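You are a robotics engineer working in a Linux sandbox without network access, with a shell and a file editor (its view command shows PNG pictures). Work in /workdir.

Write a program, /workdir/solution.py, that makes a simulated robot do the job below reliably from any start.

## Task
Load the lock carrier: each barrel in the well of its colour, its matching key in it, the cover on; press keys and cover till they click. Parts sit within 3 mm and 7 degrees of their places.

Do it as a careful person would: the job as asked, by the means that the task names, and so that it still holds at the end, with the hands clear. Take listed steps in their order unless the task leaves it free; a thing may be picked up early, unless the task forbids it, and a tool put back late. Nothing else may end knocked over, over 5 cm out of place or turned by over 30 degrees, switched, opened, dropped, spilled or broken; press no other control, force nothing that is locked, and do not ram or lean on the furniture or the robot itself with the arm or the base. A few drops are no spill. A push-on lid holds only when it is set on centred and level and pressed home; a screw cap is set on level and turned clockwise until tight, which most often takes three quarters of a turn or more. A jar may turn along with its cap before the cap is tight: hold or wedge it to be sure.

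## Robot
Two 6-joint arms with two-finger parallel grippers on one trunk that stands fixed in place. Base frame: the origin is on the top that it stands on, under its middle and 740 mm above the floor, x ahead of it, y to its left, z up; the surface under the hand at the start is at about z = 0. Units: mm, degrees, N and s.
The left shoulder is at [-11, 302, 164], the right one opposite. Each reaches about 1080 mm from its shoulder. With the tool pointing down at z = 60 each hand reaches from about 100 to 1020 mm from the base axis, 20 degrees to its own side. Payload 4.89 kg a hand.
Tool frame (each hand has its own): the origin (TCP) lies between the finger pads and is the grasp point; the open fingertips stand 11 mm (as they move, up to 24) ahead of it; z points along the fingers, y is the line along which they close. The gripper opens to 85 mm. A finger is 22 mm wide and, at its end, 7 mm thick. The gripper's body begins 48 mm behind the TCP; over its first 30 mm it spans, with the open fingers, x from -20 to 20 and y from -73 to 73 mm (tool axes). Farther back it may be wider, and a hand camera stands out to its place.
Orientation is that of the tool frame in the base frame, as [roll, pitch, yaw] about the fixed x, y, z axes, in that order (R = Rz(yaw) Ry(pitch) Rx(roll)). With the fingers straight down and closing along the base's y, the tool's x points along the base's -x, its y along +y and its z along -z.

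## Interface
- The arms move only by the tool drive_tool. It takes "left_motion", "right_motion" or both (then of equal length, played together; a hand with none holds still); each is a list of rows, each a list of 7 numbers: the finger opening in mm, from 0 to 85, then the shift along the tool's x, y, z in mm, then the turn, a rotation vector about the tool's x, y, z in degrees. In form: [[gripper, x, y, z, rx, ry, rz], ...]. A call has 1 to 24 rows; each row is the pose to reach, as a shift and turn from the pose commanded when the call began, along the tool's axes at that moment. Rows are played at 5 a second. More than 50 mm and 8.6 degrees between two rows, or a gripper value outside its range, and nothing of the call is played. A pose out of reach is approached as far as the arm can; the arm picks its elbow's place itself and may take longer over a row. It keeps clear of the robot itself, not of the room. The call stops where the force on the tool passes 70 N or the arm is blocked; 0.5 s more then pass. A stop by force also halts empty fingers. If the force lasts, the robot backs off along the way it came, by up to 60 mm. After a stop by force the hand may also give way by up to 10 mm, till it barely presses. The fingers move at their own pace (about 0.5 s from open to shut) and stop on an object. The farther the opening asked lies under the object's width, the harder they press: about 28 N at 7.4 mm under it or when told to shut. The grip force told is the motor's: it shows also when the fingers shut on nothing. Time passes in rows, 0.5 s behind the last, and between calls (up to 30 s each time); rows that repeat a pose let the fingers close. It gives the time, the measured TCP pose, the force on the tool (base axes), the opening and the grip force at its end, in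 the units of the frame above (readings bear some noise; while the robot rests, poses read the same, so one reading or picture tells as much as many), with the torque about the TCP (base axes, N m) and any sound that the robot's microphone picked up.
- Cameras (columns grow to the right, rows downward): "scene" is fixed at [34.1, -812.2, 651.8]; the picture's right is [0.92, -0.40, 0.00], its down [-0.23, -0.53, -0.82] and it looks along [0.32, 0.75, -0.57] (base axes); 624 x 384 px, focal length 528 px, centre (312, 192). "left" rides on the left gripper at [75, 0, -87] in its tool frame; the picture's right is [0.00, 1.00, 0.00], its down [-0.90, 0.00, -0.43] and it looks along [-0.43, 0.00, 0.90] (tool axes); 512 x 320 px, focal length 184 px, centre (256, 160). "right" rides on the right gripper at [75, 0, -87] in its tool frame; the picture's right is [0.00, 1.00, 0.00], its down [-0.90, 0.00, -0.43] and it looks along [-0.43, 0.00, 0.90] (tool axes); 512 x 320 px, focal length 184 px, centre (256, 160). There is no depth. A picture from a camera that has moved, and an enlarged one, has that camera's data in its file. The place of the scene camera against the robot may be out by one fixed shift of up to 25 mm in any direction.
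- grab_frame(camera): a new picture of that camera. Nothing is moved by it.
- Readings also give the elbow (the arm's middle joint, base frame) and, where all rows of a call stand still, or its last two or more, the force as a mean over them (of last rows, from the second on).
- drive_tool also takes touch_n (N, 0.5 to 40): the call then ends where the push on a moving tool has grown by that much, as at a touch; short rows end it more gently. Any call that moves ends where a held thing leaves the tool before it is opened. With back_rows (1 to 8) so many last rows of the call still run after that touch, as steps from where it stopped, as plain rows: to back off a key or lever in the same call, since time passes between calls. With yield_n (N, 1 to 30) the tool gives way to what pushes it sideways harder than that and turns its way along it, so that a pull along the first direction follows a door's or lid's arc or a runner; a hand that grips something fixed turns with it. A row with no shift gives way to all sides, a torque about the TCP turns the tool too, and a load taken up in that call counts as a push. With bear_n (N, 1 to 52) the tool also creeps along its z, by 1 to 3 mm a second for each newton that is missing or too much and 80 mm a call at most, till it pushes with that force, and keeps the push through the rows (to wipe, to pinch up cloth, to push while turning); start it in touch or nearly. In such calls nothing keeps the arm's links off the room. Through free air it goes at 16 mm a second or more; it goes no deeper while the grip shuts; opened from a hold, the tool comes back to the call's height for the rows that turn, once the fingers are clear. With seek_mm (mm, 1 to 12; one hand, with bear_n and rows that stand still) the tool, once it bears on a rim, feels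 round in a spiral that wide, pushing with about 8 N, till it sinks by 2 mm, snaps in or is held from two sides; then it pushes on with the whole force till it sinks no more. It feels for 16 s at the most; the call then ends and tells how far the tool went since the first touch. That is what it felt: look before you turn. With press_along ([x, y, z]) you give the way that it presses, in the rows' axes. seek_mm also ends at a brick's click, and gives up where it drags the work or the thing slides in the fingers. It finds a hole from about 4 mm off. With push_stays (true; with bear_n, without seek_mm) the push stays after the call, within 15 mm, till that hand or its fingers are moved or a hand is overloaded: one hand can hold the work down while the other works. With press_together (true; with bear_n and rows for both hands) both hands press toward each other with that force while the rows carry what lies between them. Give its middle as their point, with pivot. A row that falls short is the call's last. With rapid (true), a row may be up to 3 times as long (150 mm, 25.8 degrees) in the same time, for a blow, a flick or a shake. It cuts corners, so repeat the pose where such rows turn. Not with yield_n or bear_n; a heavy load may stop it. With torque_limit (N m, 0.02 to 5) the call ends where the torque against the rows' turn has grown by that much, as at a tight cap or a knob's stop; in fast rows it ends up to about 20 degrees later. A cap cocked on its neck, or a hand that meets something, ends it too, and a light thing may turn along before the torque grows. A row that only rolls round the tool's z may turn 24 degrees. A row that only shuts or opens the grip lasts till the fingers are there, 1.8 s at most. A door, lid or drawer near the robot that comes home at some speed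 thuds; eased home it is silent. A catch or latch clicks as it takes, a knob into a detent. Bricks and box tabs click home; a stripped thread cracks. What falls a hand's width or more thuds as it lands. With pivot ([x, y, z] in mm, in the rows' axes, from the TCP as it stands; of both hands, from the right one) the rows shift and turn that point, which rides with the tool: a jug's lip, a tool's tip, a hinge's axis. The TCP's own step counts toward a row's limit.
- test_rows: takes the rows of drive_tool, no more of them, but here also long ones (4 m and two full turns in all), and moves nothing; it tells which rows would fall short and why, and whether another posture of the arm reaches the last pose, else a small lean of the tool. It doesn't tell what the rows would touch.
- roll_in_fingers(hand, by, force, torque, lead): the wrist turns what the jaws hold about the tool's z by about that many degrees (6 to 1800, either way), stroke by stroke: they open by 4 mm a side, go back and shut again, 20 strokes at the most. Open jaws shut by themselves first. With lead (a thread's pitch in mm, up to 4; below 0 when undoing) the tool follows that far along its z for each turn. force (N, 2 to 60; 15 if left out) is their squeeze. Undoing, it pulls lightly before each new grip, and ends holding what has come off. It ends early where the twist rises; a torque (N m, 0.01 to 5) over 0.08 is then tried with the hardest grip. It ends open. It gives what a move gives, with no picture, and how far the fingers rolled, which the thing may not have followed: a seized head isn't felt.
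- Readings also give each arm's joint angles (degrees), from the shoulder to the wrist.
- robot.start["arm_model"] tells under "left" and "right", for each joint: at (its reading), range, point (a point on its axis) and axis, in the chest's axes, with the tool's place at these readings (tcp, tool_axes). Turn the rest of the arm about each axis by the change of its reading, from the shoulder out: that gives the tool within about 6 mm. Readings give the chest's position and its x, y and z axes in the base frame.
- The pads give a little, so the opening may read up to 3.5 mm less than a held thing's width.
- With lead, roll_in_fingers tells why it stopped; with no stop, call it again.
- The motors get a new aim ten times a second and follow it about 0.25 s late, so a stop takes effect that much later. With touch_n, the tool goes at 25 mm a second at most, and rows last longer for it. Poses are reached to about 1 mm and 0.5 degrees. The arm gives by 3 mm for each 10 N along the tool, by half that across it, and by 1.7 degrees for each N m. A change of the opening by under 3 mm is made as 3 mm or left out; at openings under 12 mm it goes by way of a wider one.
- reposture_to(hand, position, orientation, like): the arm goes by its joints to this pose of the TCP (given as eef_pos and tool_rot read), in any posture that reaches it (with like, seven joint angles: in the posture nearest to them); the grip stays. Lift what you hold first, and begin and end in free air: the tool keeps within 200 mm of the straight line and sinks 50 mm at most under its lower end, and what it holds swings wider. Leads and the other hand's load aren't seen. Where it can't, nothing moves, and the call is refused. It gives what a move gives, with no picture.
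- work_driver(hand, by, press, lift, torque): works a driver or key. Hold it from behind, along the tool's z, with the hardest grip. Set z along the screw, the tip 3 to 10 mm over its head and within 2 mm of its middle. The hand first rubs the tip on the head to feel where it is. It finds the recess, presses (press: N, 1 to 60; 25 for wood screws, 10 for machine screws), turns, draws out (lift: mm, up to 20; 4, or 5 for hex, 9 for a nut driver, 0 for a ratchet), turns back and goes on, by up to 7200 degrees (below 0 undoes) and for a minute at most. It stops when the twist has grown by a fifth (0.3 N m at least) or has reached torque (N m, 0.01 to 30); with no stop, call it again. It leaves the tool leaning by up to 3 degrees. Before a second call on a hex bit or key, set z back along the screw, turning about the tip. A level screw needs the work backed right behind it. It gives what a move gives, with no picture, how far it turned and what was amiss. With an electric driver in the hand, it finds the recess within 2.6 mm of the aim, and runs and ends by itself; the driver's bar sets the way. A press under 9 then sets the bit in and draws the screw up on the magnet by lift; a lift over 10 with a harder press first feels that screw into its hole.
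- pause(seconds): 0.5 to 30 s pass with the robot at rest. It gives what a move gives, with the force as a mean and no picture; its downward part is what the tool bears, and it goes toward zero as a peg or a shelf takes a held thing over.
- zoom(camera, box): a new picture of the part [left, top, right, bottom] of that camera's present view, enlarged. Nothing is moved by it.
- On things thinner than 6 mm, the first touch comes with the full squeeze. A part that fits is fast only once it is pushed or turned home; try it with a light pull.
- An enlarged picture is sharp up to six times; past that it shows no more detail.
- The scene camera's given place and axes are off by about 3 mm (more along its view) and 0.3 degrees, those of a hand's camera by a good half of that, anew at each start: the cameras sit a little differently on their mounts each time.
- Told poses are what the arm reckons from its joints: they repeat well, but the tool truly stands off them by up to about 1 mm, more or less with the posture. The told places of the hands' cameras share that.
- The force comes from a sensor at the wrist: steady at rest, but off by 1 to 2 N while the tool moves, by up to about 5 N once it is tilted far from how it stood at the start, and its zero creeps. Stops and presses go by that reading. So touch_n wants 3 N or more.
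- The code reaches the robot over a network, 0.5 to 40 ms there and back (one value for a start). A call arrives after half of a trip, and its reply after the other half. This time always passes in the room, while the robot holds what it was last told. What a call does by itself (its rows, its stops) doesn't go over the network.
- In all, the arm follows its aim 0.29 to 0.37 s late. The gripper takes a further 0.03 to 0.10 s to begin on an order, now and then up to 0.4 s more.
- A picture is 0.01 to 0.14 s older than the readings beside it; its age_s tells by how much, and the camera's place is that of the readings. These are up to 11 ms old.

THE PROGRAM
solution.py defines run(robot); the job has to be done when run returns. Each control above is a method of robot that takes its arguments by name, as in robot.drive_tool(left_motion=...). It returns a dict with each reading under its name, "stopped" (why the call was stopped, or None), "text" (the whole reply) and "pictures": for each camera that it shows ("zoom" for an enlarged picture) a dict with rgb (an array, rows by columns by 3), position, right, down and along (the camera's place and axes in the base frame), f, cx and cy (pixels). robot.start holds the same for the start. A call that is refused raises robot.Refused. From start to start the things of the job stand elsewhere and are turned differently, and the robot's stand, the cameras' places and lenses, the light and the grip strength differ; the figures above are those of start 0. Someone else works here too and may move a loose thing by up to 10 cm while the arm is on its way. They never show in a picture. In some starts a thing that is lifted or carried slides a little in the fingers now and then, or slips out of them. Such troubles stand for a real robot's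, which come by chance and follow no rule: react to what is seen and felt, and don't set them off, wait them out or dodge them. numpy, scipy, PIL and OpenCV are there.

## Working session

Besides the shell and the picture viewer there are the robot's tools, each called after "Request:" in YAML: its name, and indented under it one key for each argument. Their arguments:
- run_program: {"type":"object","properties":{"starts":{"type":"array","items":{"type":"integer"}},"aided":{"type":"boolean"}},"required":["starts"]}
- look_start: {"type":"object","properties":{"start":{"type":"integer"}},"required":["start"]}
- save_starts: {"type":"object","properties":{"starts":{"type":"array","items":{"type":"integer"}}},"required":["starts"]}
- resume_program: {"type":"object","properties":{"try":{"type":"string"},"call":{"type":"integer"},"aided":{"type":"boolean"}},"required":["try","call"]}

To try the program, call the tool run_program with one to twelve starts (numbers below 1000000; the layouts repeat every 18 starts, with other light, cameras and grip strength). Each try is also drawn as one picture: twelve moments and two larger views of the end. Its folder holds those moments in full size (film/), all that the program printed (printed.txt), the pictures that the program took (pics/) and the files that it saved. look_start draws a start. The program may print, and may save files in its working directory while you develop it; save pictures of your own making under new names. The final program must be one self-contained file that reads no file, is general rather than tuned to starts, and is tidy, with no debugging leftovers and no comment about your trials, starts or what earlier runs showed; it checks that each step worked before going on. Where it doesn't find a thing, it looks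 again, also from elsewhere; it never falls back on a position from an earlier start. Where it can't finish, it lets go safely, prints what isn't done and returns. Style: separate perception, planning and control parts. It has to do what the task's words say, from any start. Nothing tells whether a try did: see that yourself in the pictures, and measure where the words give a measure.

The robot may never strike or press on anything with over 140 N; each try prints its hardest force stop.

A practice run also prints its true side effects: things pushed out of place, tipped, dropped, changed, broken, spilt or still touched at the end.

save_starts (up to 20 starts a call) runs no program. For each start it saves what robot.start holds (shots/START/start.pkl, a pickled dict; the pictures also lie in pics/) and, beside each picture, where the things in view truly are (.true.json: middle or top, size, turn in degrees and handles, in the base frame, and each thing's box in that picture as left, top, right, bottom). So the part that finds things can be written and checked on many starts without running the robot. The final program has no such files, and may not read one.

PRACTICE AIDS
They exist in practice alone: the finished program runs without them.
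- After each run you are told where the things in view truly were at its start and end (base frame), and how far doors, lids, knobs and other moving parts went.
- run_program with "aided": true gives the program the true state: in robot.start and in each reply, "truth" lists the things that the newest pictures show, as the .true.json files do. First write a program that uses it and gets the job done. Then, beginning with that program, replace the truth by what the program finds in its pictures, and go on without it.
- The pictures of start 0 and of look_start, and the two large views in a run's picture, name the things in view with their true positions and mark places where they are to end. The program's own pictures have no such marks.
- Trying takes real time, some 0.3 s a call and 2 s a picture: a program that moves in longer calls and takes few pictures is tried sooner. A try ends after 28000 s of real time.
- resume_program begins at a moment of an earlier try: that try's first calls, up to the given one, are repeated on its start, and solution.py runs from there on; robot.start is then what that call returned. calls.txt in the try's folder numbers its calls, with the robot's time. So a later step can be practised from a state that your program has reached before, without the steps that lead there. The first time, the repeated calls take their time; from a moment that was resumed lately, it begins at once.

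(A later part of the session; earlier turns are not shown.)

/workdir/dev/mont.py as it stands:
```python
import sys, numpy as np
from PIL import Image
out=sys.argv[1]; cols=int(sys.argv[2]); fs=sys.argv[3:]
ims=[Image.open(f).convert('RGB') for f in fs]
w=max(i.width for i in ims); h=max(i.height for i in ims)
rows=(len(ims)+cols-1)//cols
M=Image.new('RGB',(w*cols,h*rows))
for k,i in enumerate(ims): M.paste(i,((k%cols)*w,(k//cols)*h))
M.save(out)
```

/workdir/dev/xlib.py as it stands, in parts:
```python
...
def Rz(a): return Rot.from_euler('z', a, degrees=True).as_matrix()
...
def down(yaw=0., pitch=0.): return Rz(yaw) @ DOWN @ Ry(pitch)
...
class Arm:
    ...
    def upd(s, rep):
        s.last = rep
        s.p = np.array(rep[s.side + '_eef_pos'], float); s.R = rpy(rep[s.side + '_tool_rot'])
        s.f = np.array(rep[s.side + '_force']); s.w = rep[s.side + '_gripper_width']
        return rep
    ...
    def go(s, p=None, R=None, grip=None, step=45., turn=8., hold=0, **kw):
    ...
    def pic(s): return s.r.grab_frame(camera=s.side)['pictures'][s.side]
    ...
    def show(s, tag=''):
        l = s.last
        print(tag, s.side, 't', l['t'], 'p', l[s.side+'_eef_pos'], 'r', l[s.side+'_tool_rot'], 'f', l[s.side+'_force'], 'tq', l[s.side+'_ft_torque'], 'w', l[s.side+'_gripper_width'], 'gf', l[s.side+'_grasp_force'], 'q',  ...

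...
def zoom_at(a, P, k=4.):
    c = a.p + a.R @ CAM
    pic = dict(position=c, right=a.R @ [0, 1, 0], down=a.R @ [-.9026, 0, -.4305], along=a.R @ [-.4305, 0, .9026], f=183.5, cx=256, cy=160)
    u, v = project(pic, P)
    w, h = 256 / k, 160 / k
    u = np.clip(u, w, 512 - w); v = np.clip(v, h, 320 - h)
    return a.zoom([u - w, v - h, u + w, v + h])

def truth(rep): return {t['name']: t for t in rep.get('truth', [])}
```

Request:
run_program:
  starts: [0]
  aided: true

```text
start 0: the program ran to its end; ended at 150 s after 106 calls; force stops 0; side effects: none; picture: runs/008_start0/film.png
truly, at the start (base frame, mm): lock carrier middle [277.0, -73.0, 17.0], turned 134.0 degrees; red lock barrel middle [220.0, 118.0, 30.0], turned 54.0 degrees; blue lock barrel middle [216.0, 170.0, 30.0], turned 55.0 degrees; green lock barrel middle [350.0, 87.0, 30.0], turned -159.0 degrees; yellow lock barrel middle [255.0, 223.0, 30.0], turned -153.0 degrees; purple lock barrel middle [272.0, 154.0, 30.0], turned -153.0 degrees; white lock barrel middle [435.0, 149.0, 30.0], turned 45.0 degrees; red door key middle [308.0, -250.0, 32.0], turned -77.0 degrees; blue door key middle [253.0, -263.0, 32.0], turned -77.0 degrees; green door key middle [209.0, -318.0, 32.0], turned -77.0 degrees; yellow door key middle [318.0, -293.0, 32.0], turned -77.0 degrees; purple door key middle [199.0, -275.0, 32.0], turned -77.0 degrees; white door key middle [263.0, -306.0, 32.0], turned -77.0 degrees; clear carrier cover middle [422.0, 253.0, 37.0], turned 15.0 degrees; lock carrier leaflet middle [606.0, -113.0, 133.0], turned -89.0 degrees; barrel board middle [330.0, 173.0, 5.0], turned -91.0 degrees
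truly, at the end (base frame, mm): lock carrier middle [277.0, -73.0, 17.0], turned 134.0 degrees; red lock barrel middle [340.0, -137.0, 37.0], turned 134.0 degrees; blue lock barrel middle [315.0, -111.0, 37.0], turned 134.0 degrees; green lock barrel middle [289.0, -86.0, 37.0], turned 134.0 degrees; yellow lock barrel middle [265.0, -60.0, 37.0], turned 135.0 degrees; purple lock barrel middle [272.0, 154.0, 30.0], turned -153.0 degrees; white lock barrel middle [435.0, 149.0, 30.0], turned 45.0 degrees; red door key middle [335.0, -143.0, 59.0], turned -46.0 degrees; blue door key middle [309.0, -116.0, 59.0], turned -46.0 degrees; green door key middle [209.0, -318.0, 32.0], turned -77.0 degrees; yellow door key middle [318.0, -293.0, 32.0], turned -77.0 degrees; purple door key middle [199.0, -275.0, 32.0], turned -77.0 degrees; white door key middle [263.0, -306.0, 32.0], turned -77.0 degrees; clear carrier cover middle [422.0, 253.0, 37.0], turned 15.0 degrees; key board middle [258.0, -284.0, 15.0], turned -77.0 degrees; barrel board middle [330.0, 173.0, 5.0], turned -91.0 degrees
.2, 27.9] w 6.8 |  | [] None
[0, 0, 0]{'bear_n': 36} t 123.0 loc [-54.1   7.3  91.5] f [-6.8, -3.6, 36.3] w 6.8 |  | [] None
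t_joint angles: [7.1, -24.6, 0.0, 123.1, 98.3, 90.2, 6.9]
left_elbow: [-116.7, 434.8, 549.9]
right_eef_pos: [309.3, -117.0, 91.5]
right_tool_rot: [179.8, 0.0, -136.0]
right_force: [-6.8, -3.6, 36.3]
right_mean force: [-6.62, -3.36, 35.2]
right_ft_torque: [-0.01, 0.25, 0.02]
right_gripper_width: 6.8
right_grasp_force: 28.2
right_joint angles: [30.5, -4.0, 0.0, 134.5, 130.5, 89.8, -13.5]
right_elbow: [31.2, -429.1, 587.8]
right joints allow a turn about the tool's z of: [180.0, -160.0]
chest position: [0.0, 0.1, 163.8]
chest axes: [[1.0, 0.0, 0.0004], [0.0, 1.0, -0.0001], [-0.0004, 0.0001, 1.0]]
{'name': 'blue door key', 'centre': [309.0, -116.0, 59.0], 'size': [7.0, 22.0, 44.0], 'yaw': -46.0, 'tilt': 0, 'foot_top_z': [37.0, 81.0]}
green right t 130.8 p [218.9, -298.8, 135.9] r [179.9, 0.1, -164.1] f [0.1, -0.2, 0.0] tq [0.02, 0.03, -0.01] w 0.0 gf 22.3 q [-5.0, -53.8, 0.0, 149.2, 95.5, 89.9, -21.0]
[0, 0, 40]{'touch_n': 4} t 137.1 loc [-17.2   9.2  81.2] f [0.6, -0.8, 1.6] w 0.0 | stopped in row 10 (right hand): the force on the tool changed by as much as was asked; the commanded pose now lies on the row's line, as far along as  | [] None
[0, 0, 0]{'bear_n': 8} t 139.2 loc [-17.2   9.2  81.1] f [-0.6, -1.5, 6.8] w 0.0 |  | [] None
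[0, 0, 0]{'bear_n': 14} t 141.2 loc [-17.2   9.2  81.1] f [-2.3, -2.7, 12.5] w 0.0 |  | [] None
[0, 0, 0]{'bear_n': 20} t 143.3 loc [-17.2   9.2  81.1] f [-3.2, -3.6, 18.0] w 0.0 |  | [] None
[0, 0, 0]{'bear_n': 28} t 145.4 loc [-17.1   9.2  81.1] f [-5.0, -5.1, 26.7] w 0.0 |  | [] None
[0, 0, 0]{'bear_n': 36} t 147.4 loc [-17.1   9.2  81.1] f [-7.7, -7.2, 37.6] w 0.0 |  | [] None
t_joint angles: [7.1, -24.6, 0.0, 123.1, 98.3, 90.2, 6.9]
left_elbow: [-117.0, 435.0, 550.0]
right_eef_pos: [282.3, -91.7, 81.1]
right_tool_rot: [179.8, 0.2, -136.0]
right_force: [-7.7, -7.2, 37.6]
right_mean force: [-7.21, -6.69, 35.47]
right_ft_torque: [-0.07, 0.19, -0.02]
right_gripper_width: 0.0
right_grasp_force: 17.5
right_joint angles: [35.9, -2.2, 0.0, 134.9, 132.9, 89.7, -8.0]
right_elbow: [43.0, -424.0, 589.0]
right joints allow a turn about the tool's z of: [180.0, -160.0]
chest position: [0.0, 0.1, 163.8]
chest axes: [[1.0, 0.0, 0.0004], [0.0, 1.0, -0.0001], [-0.0004, 0.0001, 1.0]]
{'name': 'green door key', 'centre': [209.0, -318.0, 32.0], 'size': [7.0, 22.0, 44.0], 'yaw': -77.0, 'tilt': 0, 'foot_top_z': [10.0, 54.0]}
```

```bash
cd /workdir; cut -c1-330 runs/008_start0/printed.txt | grep -v "^left_\|^right_\|^chest\|^t_joint" | head -90
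```

```text
{'name': 'lock carrier', 'centre': [277.0, -73.0, 17.0], 'size': [250.0, 90.0, 34.0], 'yaw': 134.0, 'tilt': 0, 'foot_top_z': [0.0, 34.0]}
red left t 5.2 p [213.0, 123.0, 61.6] r [179.9, -0.2, 144.0] f [-0.4, -0.5, 0.7] tq [0.07, -0.04, 0.01] w 16.8 gf 27.3 q [39.2, -9.1, 0.0, 144.7, 135.4, 90.1, 3.2]
 left t 10.5 p [333.8, -143.2, 91.0] r [-180.0, 0.2, -135.7] f [0.4, -0.4, -0.9] tq [0.04, 0.05, 0.01] w 16.8 gf 27.9 q [51.8, 25.6, 0.0, 97.5, 123.1, 90.2, 96.1]
[0, 0, 40]{'touch_n': 4} t 12.7 loc [-89.6   7.8  68.4] f [0.7, -0.2, 0.2] w 16.8 | stopped in row 8 (left hand): the force on the tool changed by as much as was asked; the commanded pose now lies on the row's line, as far along as th | [] None
[0, 0, 0]{'bear_n': 15} t 14.1 loc [-89.7   7.8  68.3] f [-1.8, 3.6, 14.1] w 16.8 |  | [] None
{'name': 'red lock barrel', 'centre': [340.0, -137.0, 37.0], 'size': [17.0, 33.0, 41.0], 'yaw': 135.0, 'tilt': 0, 'foot_top_z': [16.0, 57.0]}
blue left t 23.2 p [209.5, 174.8, 61.8] r [-179.9, 0.0, 145.0] f [0.2, -0.2, 0.6] tq [0.04, 0.03, 0.01] w 16.8 gf 27.8 q [30.7, -18.9, 0.0, 150.9, 132.0, 89.9, -4.3]
 left t 28.2 p [308.2, -116.0, 92.3] r [-179.9, 0.1, -135.9] f [-0.5, 0.6, 0.2] tq [-0.12, -0.08, 0.01] w 16.8 gf 28.1 q [52.1, 21.3, 0.0, 103.8, 125.3, 90.1, 96.1]
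[0, 0, 40]{'touch_n': 4} t 30.4 loc [-53.2   7.5  68.4] f [0.0, 0.3, 0.7] w 16.8 | stopped in row 8 (left hand): the force on the tool changed by as much as was asked; the commanded pose now lies on the row's line, as far along as th | [] None
[0, 0, 0]{'bear_n': 15} t 31.9 loc [-53.3   7.6  68.4] f [-2.3, 3.6, 14.9] w 16.8 |  | [] None
{'name': 'blue lock barrel', 'centre': [314.0, -111.0, 37.0], 'size': [17.0, 33.0, 41.0], 'yaw': 134.0, 'tilt': 0, 'foot_top_z': [16.0, 57.0]}
green left t 41.9 p [352.4, 79.2, 62.1] r [-179.7, -0.4, 111.0] f [-0.2, 0.7, 1.4] tq [-0.09, 0.03, 0.02] w 16.8 gf 27.2 q [32.0, 7.7, 0.0, 128.0, 135.1, 90.0, -37.0]
 left t 46.6 p [283.5, -91.7, 91.5] r [-179.8, -0.2, 44.3] f [0.5, -0.2, -0.6] tq [0.02, 0.06, 0.01] w 16.8 gf 27.8 q [52.6, 17.7, 0.0, 109.1, 126.6, 90.2, -83.1]
[0, 0, 40]{'touch_n': 4} t 48.8 loc [-18.    8.3  68.9] f [0.3, 0.0, 0.6] w 16.8 | stopped in row 8 (left hand): the force on the tool changed by as much as was asked; the commanded pose now lies on the row's line, as far along as th | [] None
[0, 0, 0]{'bear_n': 15} t 50.2 loc [-18.    8.3  68.9] f [-2.1, 3.8, 15.3] w 16.8 |  | [] None
{'name': 'green lock barrel', 'centre': [289.0, -86.0, 37.0], 'size': [17.0, 33.0, 41.0], 'yaw': 133.0, 'tilt': 0, 'foot_top_z': [16.0, 57.0]}
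yellow left t 58.8 p [258.5, 216.6, 62.0] r [179.9, -0.4, 117.1] f [0.1, 1.0, 0.0] tq [-0.17, 0.02, 0.01] w 16.8 gf 27.8 q [17.9, -19.3, 0.0, 151.0, 131.5, 90.3, -45.0]
 left t 63.8 p [260.1, -65.4, 91.6] r [-179.9, 0.0, 44.2] f [-0.5, -0.1, -0.7] tq [-0.01, -0.08, 0.01] w 16.8 gf 27.3 q [52.8, 13.7, 0.0, 114.7, 128.2, 89.9, -83.0]
[0, 0, 40]{'touch_n': 4} t 65.0 loc [17.4  6.6 85.4] f [-1.0, 0.1, -1.2] w 16.8 | stopped in row 4 (left hand): the force on the tool changed by as much as was asked; the commanded pose now lies on the row's line, as far along as th | [] None
[0, 0, 0]{'bear_n': 8, 'seek_mm': 3} t 68.2 loc [18.1  6.8 68.8] f [0.1, -0.1, 1.8] w 16.8 | stopped in row 3 (left hand): it sank and bears again, or is held from two sides; the commanded pose is now the measured one | [] None
left joints allow a turn about the tool's z of: [90.0, -250.0]
the left tool went since the first touch: [-0.5, 0.4, -16.3]
stopped in row 3 (left hand): it sank and bears again, or is held from two sides; the commanded pose is now the measured one
[0, 0, 30]{'touch_n': 8} t 69.2 loc [18.1  6.8 68.8] f [0.0, 0.0, 1.5] w 16.8 | stopped in row 3 (left hand): the force on the tool changed by as much as was asked; the commanded pose now lies on the row's line, as far along as th | [] None
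[0, 0, 0]{'bear_n': 15} t 70.7 loc [17.9  6.7 68.8] f [-1.9, 3.3, 14.3] w 16.8 |  | [] None
{'name': 'yellow lock barrel', 'centre': [265.0, -60.0, 37.0], 'size': [17.0, 33.0, 41.0], 'yaw': 135.0, 'tilt': 0, 'foot_top_z': [16.0, 57.0]}
red right t 83.5 p [307.8, -249.6, 63.9] r [179.9, 0.0, -167.1] f [-0.2, -0.4, -0.1] tq [0.05, -0.02, 0.01] w 6.8 gf 27.9 q [8.0, -16.2, 0.0, 148.9, 132.6, 89.9, -4.9]
[0, 0, 40]{'touch_n': 4} t 89.1 loc [-90.1   7.9  95.9] f [0.1, 0.0, -1.0] w 6.8 | stopped in row 6 (right hand): the force on the tool changed by as much as was asked; the commanded pose now lies on the row's line, as far along as t | [] None
[0, 0, 0]{'bear_n': 8} t 91.2 loc [-90.3   7.5  91.9] f [-2.7, 0.0, 6.3] w 6.8 |  | [] None
[0, 0, 0]{'bear_n': 14} t 93.2 loc [-90.5   7.6  91.9] f [-4.1, 1.0, 13.6] w 6.8 |  | [] None
[0, 0, 0]{'bear_n': 20} t 95.3 loc [-90.6   7.4  91.8] f [-5.2, 0.7, 19.5] w 6.8 |  | [] None
[0, 0, 0]{'bear_n': 28} t 97.4 loc [-90.6   7.2  91.8] f [-7.6, -0.5, 30.4] w 6.8 |  | [] None
[0, 0, 0]{'bear_n': 36} t 99.4 loc [-90.8   6.8  91.7] f [-8.5, -1.2, 35.8] w 6.8 |  | [] None
right joints allow a turn about the tool's z of: [190.0, -150.0]
{'name': 'red door key', 'centre': [335.0, -143.0, 59.0], 'size': [7.0, 22.0, 44.0], 'yaw': -46.0, 'tilt': 0, 'foot_top_z': [37.0, 81.0]}
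blue right t 107.2 p [252.8, -263.5, 64.1] r [-179.9, 0.1, -167.0] f [0.0, 0.3, 0.3] tq [-0.01, 0.0, 0.01] w 7.2 gf 28.1 q [6.5, -29.7, 0.0, 155.1, 125.5, 90.1, -6.5]
[0, 0, 40]{'touch_n': 4} t 112.7 loc [-53.6   7.8  96.7] f [0.3, 0.1, -0.6] w 6.8 | stopped in row 6 (right hand): the force on the tool changed by as much as was asked; the commanded pose now lies on the row's line, as far along as t | [] None
[0, 0, 0]{'bear_n': 8} t 114.8 loc [-53.4   7.9  91.9] f [-1.2, -1.8, 7.2] w 6.8 |  | [] None
[0, 0, 0]{'bear_n': 14} t 116.9 loc [-53.7   7.9  91.8] f [-1.7, 0.3, 11.9] w 6.8 |  | [] None
[0, 0, 0]{'bear_n': 20} t 118.9 loc [-53.6   7.4  91.8] f [-3.9, -2.7, 20.0] w 6.8 |  | [] None
[0, 0, 0]{'bear_n': 28} t 121.0 loc [-53.9   7.4  91.5] f [-4.9, -2.2, 27.9] w 6.8 |  | [] None
[0, 0, 0]{'bear_n': 36} t 123.0 loc [-54.1   7.3  91.5] f [-6.8, -3.6, 36.3] w 6.8 |  | [] None
right joints allow a turn about the tool's z of: [180.0, -160.0]
{'name': 'blue door key', 'centre': [309.0, -116.0, 59.0], 'size': [7.0, 22.0, 44.0], 'yaw': -46.0, 'tilt': 0, 'foot_top_z': [37.0, 81.0]}
green right t 130.8 p [218.9, -298.8, 135.9] r [179.9, 0.1, -164.1] f [0.1, -0.2, 0.0] tq [0.02, 0.03, -0.01] w 0.0 gf 22.3 q [-5.0, -53.8, 0.0, 149.2, 95.5, 89.9, -21.0]
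[0, 0, 40]{'touch_n': 4} t 137.1 loc [-17.2   9.2  81.2] f [0.6, -0.8, 1.6] w 0.0 | stopped in row 10 (right hand): the force on the tool changed by as much as was asked; the commanded pose now lies on the row's line, as far along as  | [] None
[0, 0, 0]{'bear_n': 8} t 139.2 loc [-17.2   9.2  81.1] f [-0.6, -1.5, 6.8] w 0.0 |  | [] None
[0, 0, 0]{'bear_n': 14} t 141.2 loc [-17.2   9.2  81.1] f [-2.3, -2.7, 12.5] w 0.0 |  | [] None
[0, 0, 0]{'bear_n': 20} t 143.3 loc [-17.2   9.2  81.1] f [-3.2, -3.6, 18.0] w 0.0 |  | [] None
[0, 0, 0]{'bear_n': 28} t 145.4 loc [-17.1   9.2  81.1] f [-5.0, -5.1, 26.7] w 0.0 |  | [] None
[0, 0, 0]{'bear_n': 36} t 147.4 loc [-17.1   9.2  81.1] f [-7.7, -7.2, 37.6] w 0.0 |  | [] None
right joints allow a turn about the tool's z of: [180.0, -160.0]
{'name': 'green door key', 'centre': [209.0, -318.0, 32.0], 'size': [7.0, 22.0, 44.0], 'yaw': -77.0, 'tilt': 0, 'foot_top_z': [10.0, 54.0]}
```

View /workdir/runs/008_start0/film.png

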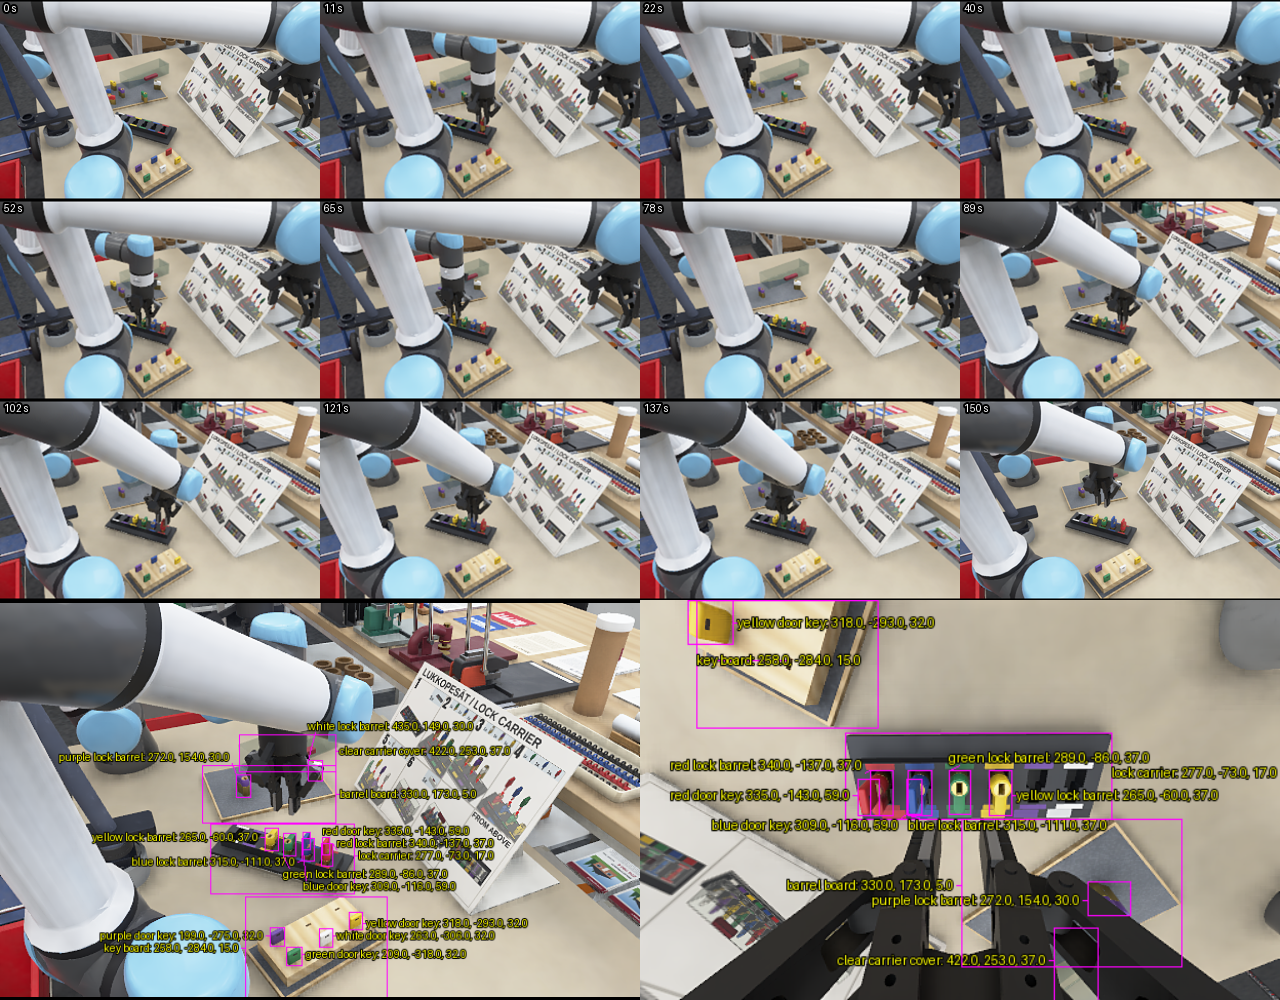

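```bash
cd /workdir; grep -i -n "click\|heard\|sound" runs/008_start0/calls.txt runs/008_start0/printed.txt | head; sed -n 58,75p runs/008_start0/calls.txt | cut -c1-260; ls runs/008_start0/pics | head -40; grep -n "STOP" runs/008_start0/printed.txt | cut -c1-300
```

```text
58 83.5 s drive_tool
59 84.6 s drive_tool
60 86.1 s drive_tool
61 87.3 s drive_tool
62 89.1 s drive_tool
63 89.1 s zoom
64 91.2 s drive_tool
65 93.2 s drive_tool
66 95.3 s drive_tool
67 97.4 s drive_tool
68 99.4 s drive_tool
69 99.5 s zoom
70 101.8 s drive_tool
71 102.8 s drive_tool
72 102.8 s grab_frame
73 104.3 s drive_tool
74 105.6 s drive_tool
75 107.2 s drive_tool
000_left.json
000_left.png
000_right.json
000_right.png
000_scene.json
000_scene.png
009_zoom.json
009_zoom.png
012_zoom.json
012_zoom.png
016_left.json
016_left.png
025_zoom.json
025_zoom.png
028_zoom.json
028_zoom.png
032_left.json
032_left.png
041_zoom.json
041_zoom.png
044_zoom.json
044_zoom.png
048_left.json
048_left.png
056_zoom.json
056_zoom.png
063_zoom.json
063_zoom.png
066_left.json
066_left.png
078_zoom.json
078_zoom.png
085_zoom.json
085_zoom.png
089_right.json
089_right.png
098_zoom.json
098_zoom.png
106_zoom.json
106_zoom.png
```

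```bash
cd /workdir; sed -n '/^== 2 /,/^== 3/p' survey.txt | head -3; cat > dev/x6.py <<'EOF'
def run(robot):
    L = Arm(robot, 'left'); R = Arm(robot, 'right')
    T = truth(robot.start)
    C = T['lock carrier']
    cy = C['yaw']; cp = np.array(C['centre'], float) * [1, 1, 0]
    known = set(robot.start) | {'left_mean force', 'right_mean force'}
    def log(a, rep, tag):
        s = a.side
        odd = [l for l in rep['text'].split('\n') if not l.startswith(('left_', 'right_', 'chest', 't:', 'left joints', 'right joints', 'stopped'))]
        print(tag, 't', rep['t'], 'loc', (Rz(-cy) @ (a.p - cp)).round(1), 'f', rep[s + '_force'], 'w', a.w, '|', (rep['stopped'] or '')[:70], '|', odd, {k: rep[k] for k in rep if k not in known and 'joints' not in k})
    def rel(a, d, n=1, hold=0, **kw):
        rows = [[a.grip, *(np.array(d, float) * k / n).tolist(), 0, 0, 0] for k in range(1, n + 1)]
        rows += [rows[-1]] * hold
        rep = a.upd(robot.drive_tool(**{a.side + '_motion': rows}, **kw))
        log(a, rep, str(d) + str(kw))
        return rep
    def wrap(a): return (a + 90) % 180 - 90
    for i, (col, off) in enumerate([('red', (0, 0)), ('blue', (0, 0))]):
        B = T[col + ' lock barrel']; by = B['yaw']; bp = np.array(B['centre'], float)
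        ty = wrap(by + 90)
        p = bp + Rz(by) @ [0, 8, 0]; p[2] = 50 - 13 + 24.5
        L.go([p[0], p[1], 220], down(ty), grip=36)
        L.go(p, down(ty), hold=1); L.go(grip=0, hold=3)
        L.go([p[0], p[1], 220], down(ty))
        ty2 = ty + ((cy - by + 180) % 360 - 180)
        q = cp + Rz(cy) @ [-90 + 36 * i + off[0], 8 + off[1], 0]; q[2] = 34 + 28 + 24.5 + 5
        L.go([q[0], q[1], 220], down(ty2)); L.go(q, down(ty2), hold=1)
        rep = rel(L, [0, 0, 40], 10, touch_n=4)
        if L.p[2] > 80:
            rep = rel(L, [0, 0, 0], hold=2, bear_n=8, seek_mm=3)
        L.go(grip=26, hold=2)
        L.go([q[0], q[1], 220], down(ty2))
    L.go([350, 250, 300], down(0))
    for i, (col, off) in enumerate([('red', (0, 0)), ('blue', (0, 0))]):
        K = T[col + ' door key']; ky = K['yaw']; p = np.array(K['centre'], float); p[2] = 64
        ty = wrap(ky + 90)
        R.go(p + [0, 0, 70], down(ty), grip=25)
        R.go(p, down(ty), hold=1); R.go(grip=0, hold=3)
        R.go(p + [0, 0, 80], down(ty))
        ty2 = wrap(cy + 90)
        q = cp + Rz(cy) @ [-90 + 36 * i + off[0], 8 + off[1], 0]; q[2] = 58 + 20 + 34
        R.go(q + [0, 0, 50], down(ty2)); R.go(q, down(ty2), hold=1)
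        if i == 0:
            rel(R, [0, 0, 12], 4)
            for k in range(9): rel(R, [0, 0, 1.6], 1, hold=1)
        else:
            rep = rel(R, [0, 0, 30], 15, touch_n=35)
        R.go(grip=22, hold=2)
        R.go(R.p + [0, 0, 80], down(ty2))
        print(truth(robot.grab_frame(camera='right')).get(col + ' door key'))
    R.go([400, -450, 250], down(0))
    V = T['clear carrier cover']; p = np.array(V['centre'], float); p[2] = 102 - 15 + 24.5
    ty = wrap(V['yaw'])
    L.go(p + [0, 0, 70], down(ty), grip=40); L.go(p, down(ty), hold=1); L.go(grip=0, hold=3); L.show()
    L.go(p + [0, 0, 120], down(ty), step=20); L.show(); L.pic()
    ty2 = wrap(cy)
    q = cp + [0, 0, 102.5 + 90]
    L.go(q + [0, 0, 30], down(ty2), step=30); L.go(q, down(ty2), hold=1); L.pic(); zoom_at(L, cp + [0, 0, 34], 2)
    rel(L, [0, 0, 50], 5); L.pic(); zoom_at(L, cp + [0, 0, 34], 2)
    rep = rel(L, [0, 0, 40], 20, touch_n=4)
    print(truth(robot.grab_frame(camera='left')).get('clear carrier cover'))
    for k in range(9): rel(L, [0, 0, 1.6], 1, hold=1)
    print(truth(robot.grab_frame(camera='left')).get('clear carrier cover'))
    L.go(grip=40, hold=2)
    L.go(L.p + [0, 0, 80], down(ty2)); L.pic(); zoom_at(L, cp + [0, 0, 60], 2)
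    L.go(L.p + [0, 200, 0], down(-90, -40)); L.pic(); zoom_at(L, cp + [0, 0, 60], 2)
EOF
cat dev/xlib.py dev/x6.py > solution.py
```

```text
== 2 L [559.7, -34.1, 303.6] R [486.7, -507.2, 305.0] cam [-400.8 1124.5 1018.8] [ 0.3923 -0.7596 -0.5188] 527.5 (384, 624, 3) [] 183.5 (320, 512, 3) [0.1, -0.2, 164.0]
   sh [60.0, 420.0, 0.0] [60.0, -420.0, 0.0]
    lock carrier [243.0, -145.0, 17.0] [250.0, 90.0, 34.0] 169.0 0 [0.0, 34.0] 
```

Request:
run_program:
  starts: [2]
  aided: true

```text
start 2: the program ran to its end; ended at 112 s after 81 calls; force stops 1, the hardest at 70 N; side effects: none; picture: runs/009_start2/film.png
truly, at the start (base frame, mm): lock carrier middle [243.0, -145.0, 17.0], turned 169.0 degrees; red lock barrel middle [348.0, 160.0, 30.0], turned 39.0 degrees; blue lock barrel middle [227.0, 159.0, 30.0], turned 109.0 degrees; green lock barrel middle [371.0, -8.0, 21.0], turned 177.0 degrees; yellow lock barrel middle [467.0, 163.0, 16.0], turned -83.0 degrees; purple lock barrel middle [221.0, 79.0, 30.0], turned 34.0 degrees; white lock barrel middle [435.0, 23.0, 21.0], turned -22.0 degrees; red door key middle [326.0, -339.0, 32.0], turned -89.0 degrees; blue door key middle [270.0, -340.0, 32.0], turned -89.0 degrees; yellow door key middle [327.0, -383.0, 32.0], turned -89.0 degrees; purple door key middle [214.0, -341.0, 32.0], turned -89.0 degrees; white door key middle [271.0, -384.0, 32.0], turned -89.0 degrees; clear carrier cover middle [310.0, 227.0, 56.0], turned 5.0 degrees; lock carrier leaflet middle [587.0, -93.0, 133.0], turned -95.0 degrees; heavy stapler lever middle [811.0, 100.0, 370.0], turned to -0.0 degrees (shut 0.0, open 72.0); staple strip middle [830.0, 100.0, 240.0], turned 90.0 degrees
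truly, at the end (base frame, mm): lock carrier middle [243.0, -145.0, 17.0], turned 169.0 degrees; red lock barrel middle [332.0, -162.0, 37.0], turned 170.0 degrees; blue lock barrel middle [296.0, -155.0, 37.0], turned 168.0 degrees; green lock barrel middle [371.0, -8.0, 21.0], turned 177.0 degrees; yellow lock barrel middle [467.0, 163.0, 16.0], turned -83.0 degrees; purple lock barrel middle [221.0, 80.0, 30.0], turned 34.0 degrees; white lock barrel middle [435.0, 23.0, 21.0], turned -22.0 degrees; red door key middle [330.0, -170.0, 59.0], turned -11.0 degrees; blue door key middle [270.0, -340.0, 32.0], turned -89.0 degrees; green door key middle [215.0, -385.0, 32.0], turned -89.0 degrees; yellow door key middle [327.0, -383.0, 32.0], turned -89.0 degrees; purple door key middle [214.0, -341.0, 32.0], turned -89.0 degrees; white door key middle [271.0, -384.0, 32.0], turned -89.0 degrees; clear carrier cover middle [243.0, -145.0, 63.0], turned -11.0 degrees; barrel board middle [316.0, 169.0, 5.0], turned -85.0 degrees; key board middle [270.0, -362.0, 15.0], turned -89.0 degrees
truly, parts that move: heavy stapler lever turns from 0 (shut) to 72 (open) degrees: -0 at the start, -0 to -0 on the way, -0 at the end; comb binder lever turns from 0 (shut) to 72 (open) degrees: -0 at the start, -0 to -0 on the way, -0 at the end
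230.7] r [179.9, 0.1, -174.9] f [-0.1, 0.5, -2.3] tq [-0.07, -0.01, -0.01] w 13.9 gf 37.9 q [12.5, -28.1, 0.0, 127.8, 99.8, 90.1, 17.7]
[0, 0, 50]{} t 94.2 loc [ -0.5  -0.6 141.7] f [0.1, 0.1, -1.4] w 13.9 |  | ['stops so far: 1, the hardest at 70 N'] {'stops so far': '1, the hardest at 70 N'}
[0, 0, 40]{'touch_n': 4} t 97.0 loc [ -0.6  -0.3 126.3] f [-0.2, 0.3, -1.3] w 13.9 | stopped in row 11 (left hand): the force on the tool changed by as muc | ['stops so far: 1, the hardest at 70 N'] {'stops so far': '1, the hardest at 70 N', 'stopped in row 11 (left hand)': "the force on the tool changed by as much as was asked; the commanded pose now lies on the row's line, as far along as the tool got"}
{'name': 'clear carrier cover', 'centre': [243.0, -145.0, 64.0], 'size': [234.0, 56.0, 93.0], 'yaw': -11.0, 'tilt': 0, 'foot_top_z': [17.0, 111.0]}
[0, 0, 1.6]{} t 98.0 loc [ -0.5  -0.2 125.9] f [-0.8, 0.4, 1.9] w 13.9 |  | ['stops so far: 1, the hardest at 70 N'] {'stops so far': '1, the hardest at 70 N'}
[0, 0, 1.6]{} t 99.0 loc [ -0.5  -0.3 125.9] f [-0.9, 1.4, 7.0] w 13.9 |  | ['stops so far: 1, the hardest at 70 N'] {'stops so far': '1, the hardest at 70 N'}
[0, 0, 1.6]{} t 100.1 loc [ -0.4  -0.4 125.8] f [-0.4, 0.0, 9.5] w 13.9 |  | ['stops so far: 1, the hardest at 70 N'] {'stops so far': '1, the hardest at 70 N'}
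[0, 0, 1.6]{} t 101.1 loc [ -0.6  -0.  125.8] f [-1.7, 2.0, 12.1] w 13.9 |  | ['stops so far: 1, the hardest at 70 N'] {'stops so far': '1, the hardest at 70 N'}
[0, 0, 1.6]{} t 102.1 loc [ -0.6  -0.2 125.4] f [-0.8, 1.1, 16.0] w 13.9 |  | ['stops so far: 1, the hardest at 70 N'] {'stops so far': '1, the hardest at 70 N'}
[0, 0, 1.6]{} t 103.2 loc [ -0.   -0.3 124.7] f [-5.4, 3.6, 19.2] w 13.9 |  | ['heard: snap', 'stops so far: 1, the hardest at 70 N'] {'heard': 'snap', 'stops so far': '1, the hardest at 70 N'}
[0, 0, 1.6]{} t 104.2 loc [ -0.   -0.3 124.7] f [-5.7, 3.9, 21.7] w 13.9 |  | ['stops so far: 1, the hardest at 70 N'] {'stops so far': '1, the hardest at 70 N'}
[0, 0, 1.6]{} t 105.2 loc [ -0.   -0.3 124.7] f [-6.3, 5.3, 26.2] w 13.9 |  | ['stops so far: 1, the hardest at 70 N'] {'stops so far': '1, the hardest at 70 N'}
[0, 0, 1.6]{} t 106.2 loc [-1.000e-01 -2.000e-01  1.247e+02] f [-6.7, 6.0, 28.4] w 13.9 |  | ['stops so far: 1, the hardest at 70 N'] {'stops so far': '1, the hardest at 70 N'}
{'name': 'clear carrier cover', 'centre': [243.0, -145.0, 63.0], 'size': [234.0, 56.0, 93.0], 'yaw': -11.0, 'tilt': 0, 'foot_top_z': [16.0, 109.0]}
```

```bash
cd /workdir; cut -c1-300 runs/009_start2/printed.txt
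```

```text
[0, 0, 40]{'touch_n': 4} t 14.5 loc [-89.8   7.8  68.9] f [0.0, 0.3, 1.0] w 16.8 | stopped in row 8 (left hand): the force on the tool changed by as much | [] {'stopped in row 8 (left hand)': "the force on the tool changed by as much as was asked; the commanded pose now lies on the row's line, as fa
STOP left stopped in row 5 (left hand): the force on the tool passed its limit at 70 N (the readings are from after the stop); the commanded pose is now the measured one
[0, 0, 40]{'touch_n': 4} t 29.1 loc [-54.6   7.6  92.6] f [0.3, 0.4, 1.2] w 16.8 | stopped in row 2 (left hand): the force on the tool changed by as much | ['stops so far: 1, the hardest at 70 N'] {'stops so far': '1, the hardest at 70 N', 'stopped in row 2 (left hand)': "the force on the tool chang
[0, 0, 0]{'bear_n': 8, 'seek_mm': 3} t 34.1 loc [-53.3   8.2  74.7] f [-0.2, 0.2, 0.7] w 16.8 | stopped in row 3 (left hand): it sank and bears again, or is held from | ['the left tool went since the first touch: [-1.5, -0.3, -17.8]', 'stops so far: 1, the hardest at 70 N'] {'the left tool went sinc
[0, 0, 12]{} t 51.0 loc [-90.1   7.5 100.5] f [0.0, -0.4, 1.3] w 6.7 |  | ['stops so far: 1, the hardest at 70 N'] {'stops so far': '1, the hardest at 70 N'}
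[0, 0, 1.6]{} t 52.1 loc [-90.1   7.4  99.1] f [0.3, -0.4, 1.8] w 6.7 |  | ['stops so far: 1, the hardest at 70 N'] {'stops so far': '1, the hardest at 70 N'}
[0, 0, 1.6]{} t 53.1 loc [-89.9   7.8  97.9] f [-0.3, -0.2, 2.5] w 6.7 |  | ['stops so far: 1, the hardest at 70 N'] {'stops so far': '1, the hardest at 70 N'}
[0, 0, 1.6]{} t 54.1 loc [-89.9   7.6  96.8] f [-0.5, -0.2, 3.6] w 6.7 |  | ['stops so far: 1, the hardest at 70 N'] {'stops so far': '1, the hardest at 70 N'}
[0, 0, 1.6]{} t 55.2 loc [-90.1   7.7  95.9] f [-0.3, -0.3, 5.2] w 6.7 |  | ['stops so far: 1, the hardest at 70 N'] {'stops so far': '1, the hardest at 70 N'}
[0, 0, 1.6]{} t 56.2 loc [-89.8   7.7  93.7] f [-0.3, -0.2, 4.6] w 6.7 |  | ['stops so far: 1, the hardest at 70 N'] {'stops so far': '1, the hardest at 70 N'}
[0, 0, 1.6]{} t 57.2 loc [-89.8   7.6  92.3] f [0.3, -0.4, 5.0] w 6.7 |  | ['heard: snap', 'stops so far: 1, the hardest at 70 N'] {'heard': 'snap', 'stops so far': '1, the hardest at 70 N'}
[0, 0, 1.6]{} t 58.3 loc [-90.    7.8  91.7] f [-0.3, -1.1, 7.2] w 6.7 |  | ['stops so far: 1, the hardest at 70 N'] {'stops so far': '1, the hardest at 70 N'}
[0, 0, 1.6]{} t 59.3 loc [-90.1   7.7  91.7] f [-1.2, -1.6, 11.2] w 6.7 |  | ['stops so far: 1, the hardest at 70 N'] {'stops so far': '1, the hardest at 70 N'}
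[0, 0, 1.6]{} t 60.3 loc [-90.3   7.6  91.7] f [-3.0, -2.1, 17.2] w 6.7 |  | ['stops so far: 1, the hardest at 70 N'] {'stops so far': '1, the hardest at 70 N'}
{'name': 'red door key', 'centre': [330.0, -170.0, 59.0], 'size': [7.0, 22.0, 44.0], 'yaw': -11.0, 'tilt': 0, 'foot_top_z': [37.0, 81.0]}
[0, 0, 30]{'touch_n': 35} t 77.2 loc [-54.5   7.7  83. ] f [0.2, 0.0, -0.1] w 0.0 |  | ['stops so far: 1, the hardest at 70 N'] {'stops so far': '1, the hardest at 70 N'}
{'name': 'blue door key', 'centre': [270.0, -340.0, 32.0], 'size': [7.0, 22.0, 44.0], 'yaw': -89.0, 'tilt': 0, 'foot_top_z': [10.0, 54.0]}
 left t 86.4 p [310.0, 226.9, 112.6] r [-179.7, 0.4, -174.9] f [-0.2, 0.2, 0.1] tq [0.03, -0.3, -0.02] w 13.9 gf 37.5 q [12.4, -20.4, 0.0, 142.6, 122.7, 89.9, 17.5]
 left t 88.2 p [310.8, 227.4, 230.7] r [179.9, 0.1, -174.9] f [-0.1, 0.5, -2.3] tq [-0.07, -0.01, -0.01] w 13.9 gf 37.9 q [12.5, -28.1, 0.0, 127.8, 99.8, 90.1, 17.7]
[0, 0, 50]{} t 94.2 loc [ -0.5  -0.6 141.7] f [0.1, 0.1, -1.4] w 13.9 |  | ['stops so far: 1, the hardest at 70 N'] {'stops so far': '1, the hardest at 70 N'}
[0, 0, 40]{'touch_n': 4} t 97.0 loc [ -0.6  -0.3 126.3] f [-0.2, 0.3, -1.3] w 13.9 | stopped in row 11 (left hand): the force on the tool changed by as muc | ['stops so far: 1, the hardest at 70 N'] {'stops so far': '1, the hardest at 70 N', 'stopped in row 11 (left hand)': "the force on the tool ch
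{'name': 'clear carrier cover', 'centre': [243.0, -145.0, 64.0], 'size': [234.0, 56.0, 93.0], 'yaw': -11.0, 'tilt': 0, 'foot_top_z': [17.0, 111.0]}
[0, 0, 1.6]{} t 98.0 loc [ -0.5  -0.2 125.9] f [-0.8, 0.4, 1.9] w 13.9 |  | ['stops so far: 1, the hardest at 70 N'] {'stops so far': '1, the hardest at 70 N'}
[0, 0, 1.6]{} t 99.0 loc [ -0.5  -0.3 125.9] f [-0.9, 1.4, 7.0] w 13.9 |  | ['stops so far: 1, the hardest at 70 N'] {'stops so far': '1, the hardest at 70 N'}
[0, 0, 1.6]{} t 100.1 loc [ -0.4  -0.4 125.8] f [-0.4, 0.0, 9.5] w 13.9 |  | ['stops so far: 1, the hardest at 70 N'] {'stops so far': '1, the hardest at 70 N'}
[0, 0, 1.6]{} t 101.1 loc [ -0.6  -0.  125.8] f [-1.7, 2.0, 12.1] w 13.9 |  | ['stops so far: 1, the hardest at 70 N'] {'stops so far': '1, the hardest at 70 N'}
[0, 0, 1.6]{} t 102.1 loc [ -0.6  -0.2 125.4] f [-0.8, 1.1, 16.0] w 13.9 |  | ['stops so far: 1, the hardest at 70 N'] {'stops so far': '1, the hardest at 70 N'}
[0, 0, 1.6]{} t 103.2 loc [ -0.   -0.3 124.7] f [-5.4, 3.6, 19.2] w 13.9 |  | ['heard: snap', 'stops so far: 1, the hardest at 70 N'] {'heard': 'snap', 'stops so far': '1, the hardest at 70 N'}
[0, 0, 1.6]{} t 104.2 loc [ -0.   -0.3 124.7] f [-5.7, 3.9, 21.7] w 13.9 |  | ['stops so far: 1, the hardest at 70 N'] {'stops so far': '1, the hardest at 70 N'}
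[0, 0, 1.6]{} t 105.2 loc [ -0.   -0.3 124.7] f [-6.3, 5.3, 26.2] w 13.9 |  | ['stops so far: 1, the hardest at 70 N'] {'stops so far': '1, the hardest at 70 N'}
[0, 0, 1.6]{} t 106.2 loc [-1.000e-01 -2.000e-01  1.247e+02] f [-6.7, 6.0, 28.4] w 13.9 |  | ['stops so far: 1, the hardest at 70 N'] {'stops so far': '1, the hardest at 70 N'}
{'name': 'clear carrier cover', 'centre': [243.0, -145.0, 63.0], 'size': [234.0, 56.0, 93.0], 'yaw': -11.0, 'tilt': 0, 'foot_top_z': [16.0, 109.0]}
```

```bash
cd /workdir; cat dev/x4.py; ls runs/006_start25/pics | grep png | tr '\n' ' '; python dev/mont.py pics/m2.png 3 $(for r in 006_start25 007_start32 007_start35; do ls runs/$r/pics/*_left.png | grep -v 000_ | head -2; ls runs/$r/pics/*_right.png | grep -v 000_ | head -1; done)
```

```text
def look(a, P, yaw, dist, pitch=0., k=3.):
    R = down(yaw, pitch)
    al = R @ [-.4305, 0, .9026]
    a.go(np.array(P) - al * dist - R @ CAM, R)
    return zoom_at(a, P, k)
def run(robot):
    L = Arm(robot, 'left'); R = Arm(robot, 'right')
    T = truth(robot.start)
    def tr(rep): T.update(truth(rep))
    R.go([330, -400, 320], down(0))
    for y in (180, -30):
        L.go([330, y, 320], down(0, 8))
        tr(robot.grab_frame(camera='left'))
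        tr(robot.zoom(camera='left', box=[128, 25, 384, 185]))
    c = T['lock carrier']['centre']
    look(L, [c[0] + 15, c[1], 30], 0, 260, 10, 2)
    for n in ['white', 'yellow', 'red'] + [k.split()[0] for k, t in T.items() if 'lock barrel' in k and t['tilt'] > 20 and k.split()[0] not in ('white', 'yellow', 'red')]:
        if n + ' lock barrel' in T:
            b = T[n + ' lock barrel']['centre']
            look(L, b, 0 if b[0] > 260 else -70, 220, 8, 4)
    b = T['clear carrier cover']['centre']
    look(L, b, 0 if b[0] > 260 else -70, 280, 15, 2)
    L.go([400, 200, 320], down(0))
    R.go([350, -290, 300], down(0, 8))
    tr(robot.grab_frame(camera='right'))
    tr(robot.zoom(camera='right', box=[128, 25, 384, 185]))
    look(R, [c[0] + 15, c[1], 30], 0, 260, 10, 2)
    look(R, T['white door key']['centre'], 0, 220, 8, 4)
    json.dump(T, open('truth.json', 'w'))
000_left.png 000_right.png 000_scene.png 003_left.png 004_zoom.png 007_left.png 008_zoom.png 010_zoom.png 012_zoom.png 014_zoom.png 017_zoom.png 019_zoom.png 021_zoom.png 025_right.png 026_zoom.png 028_zoom.png 030_zoom.png 
```

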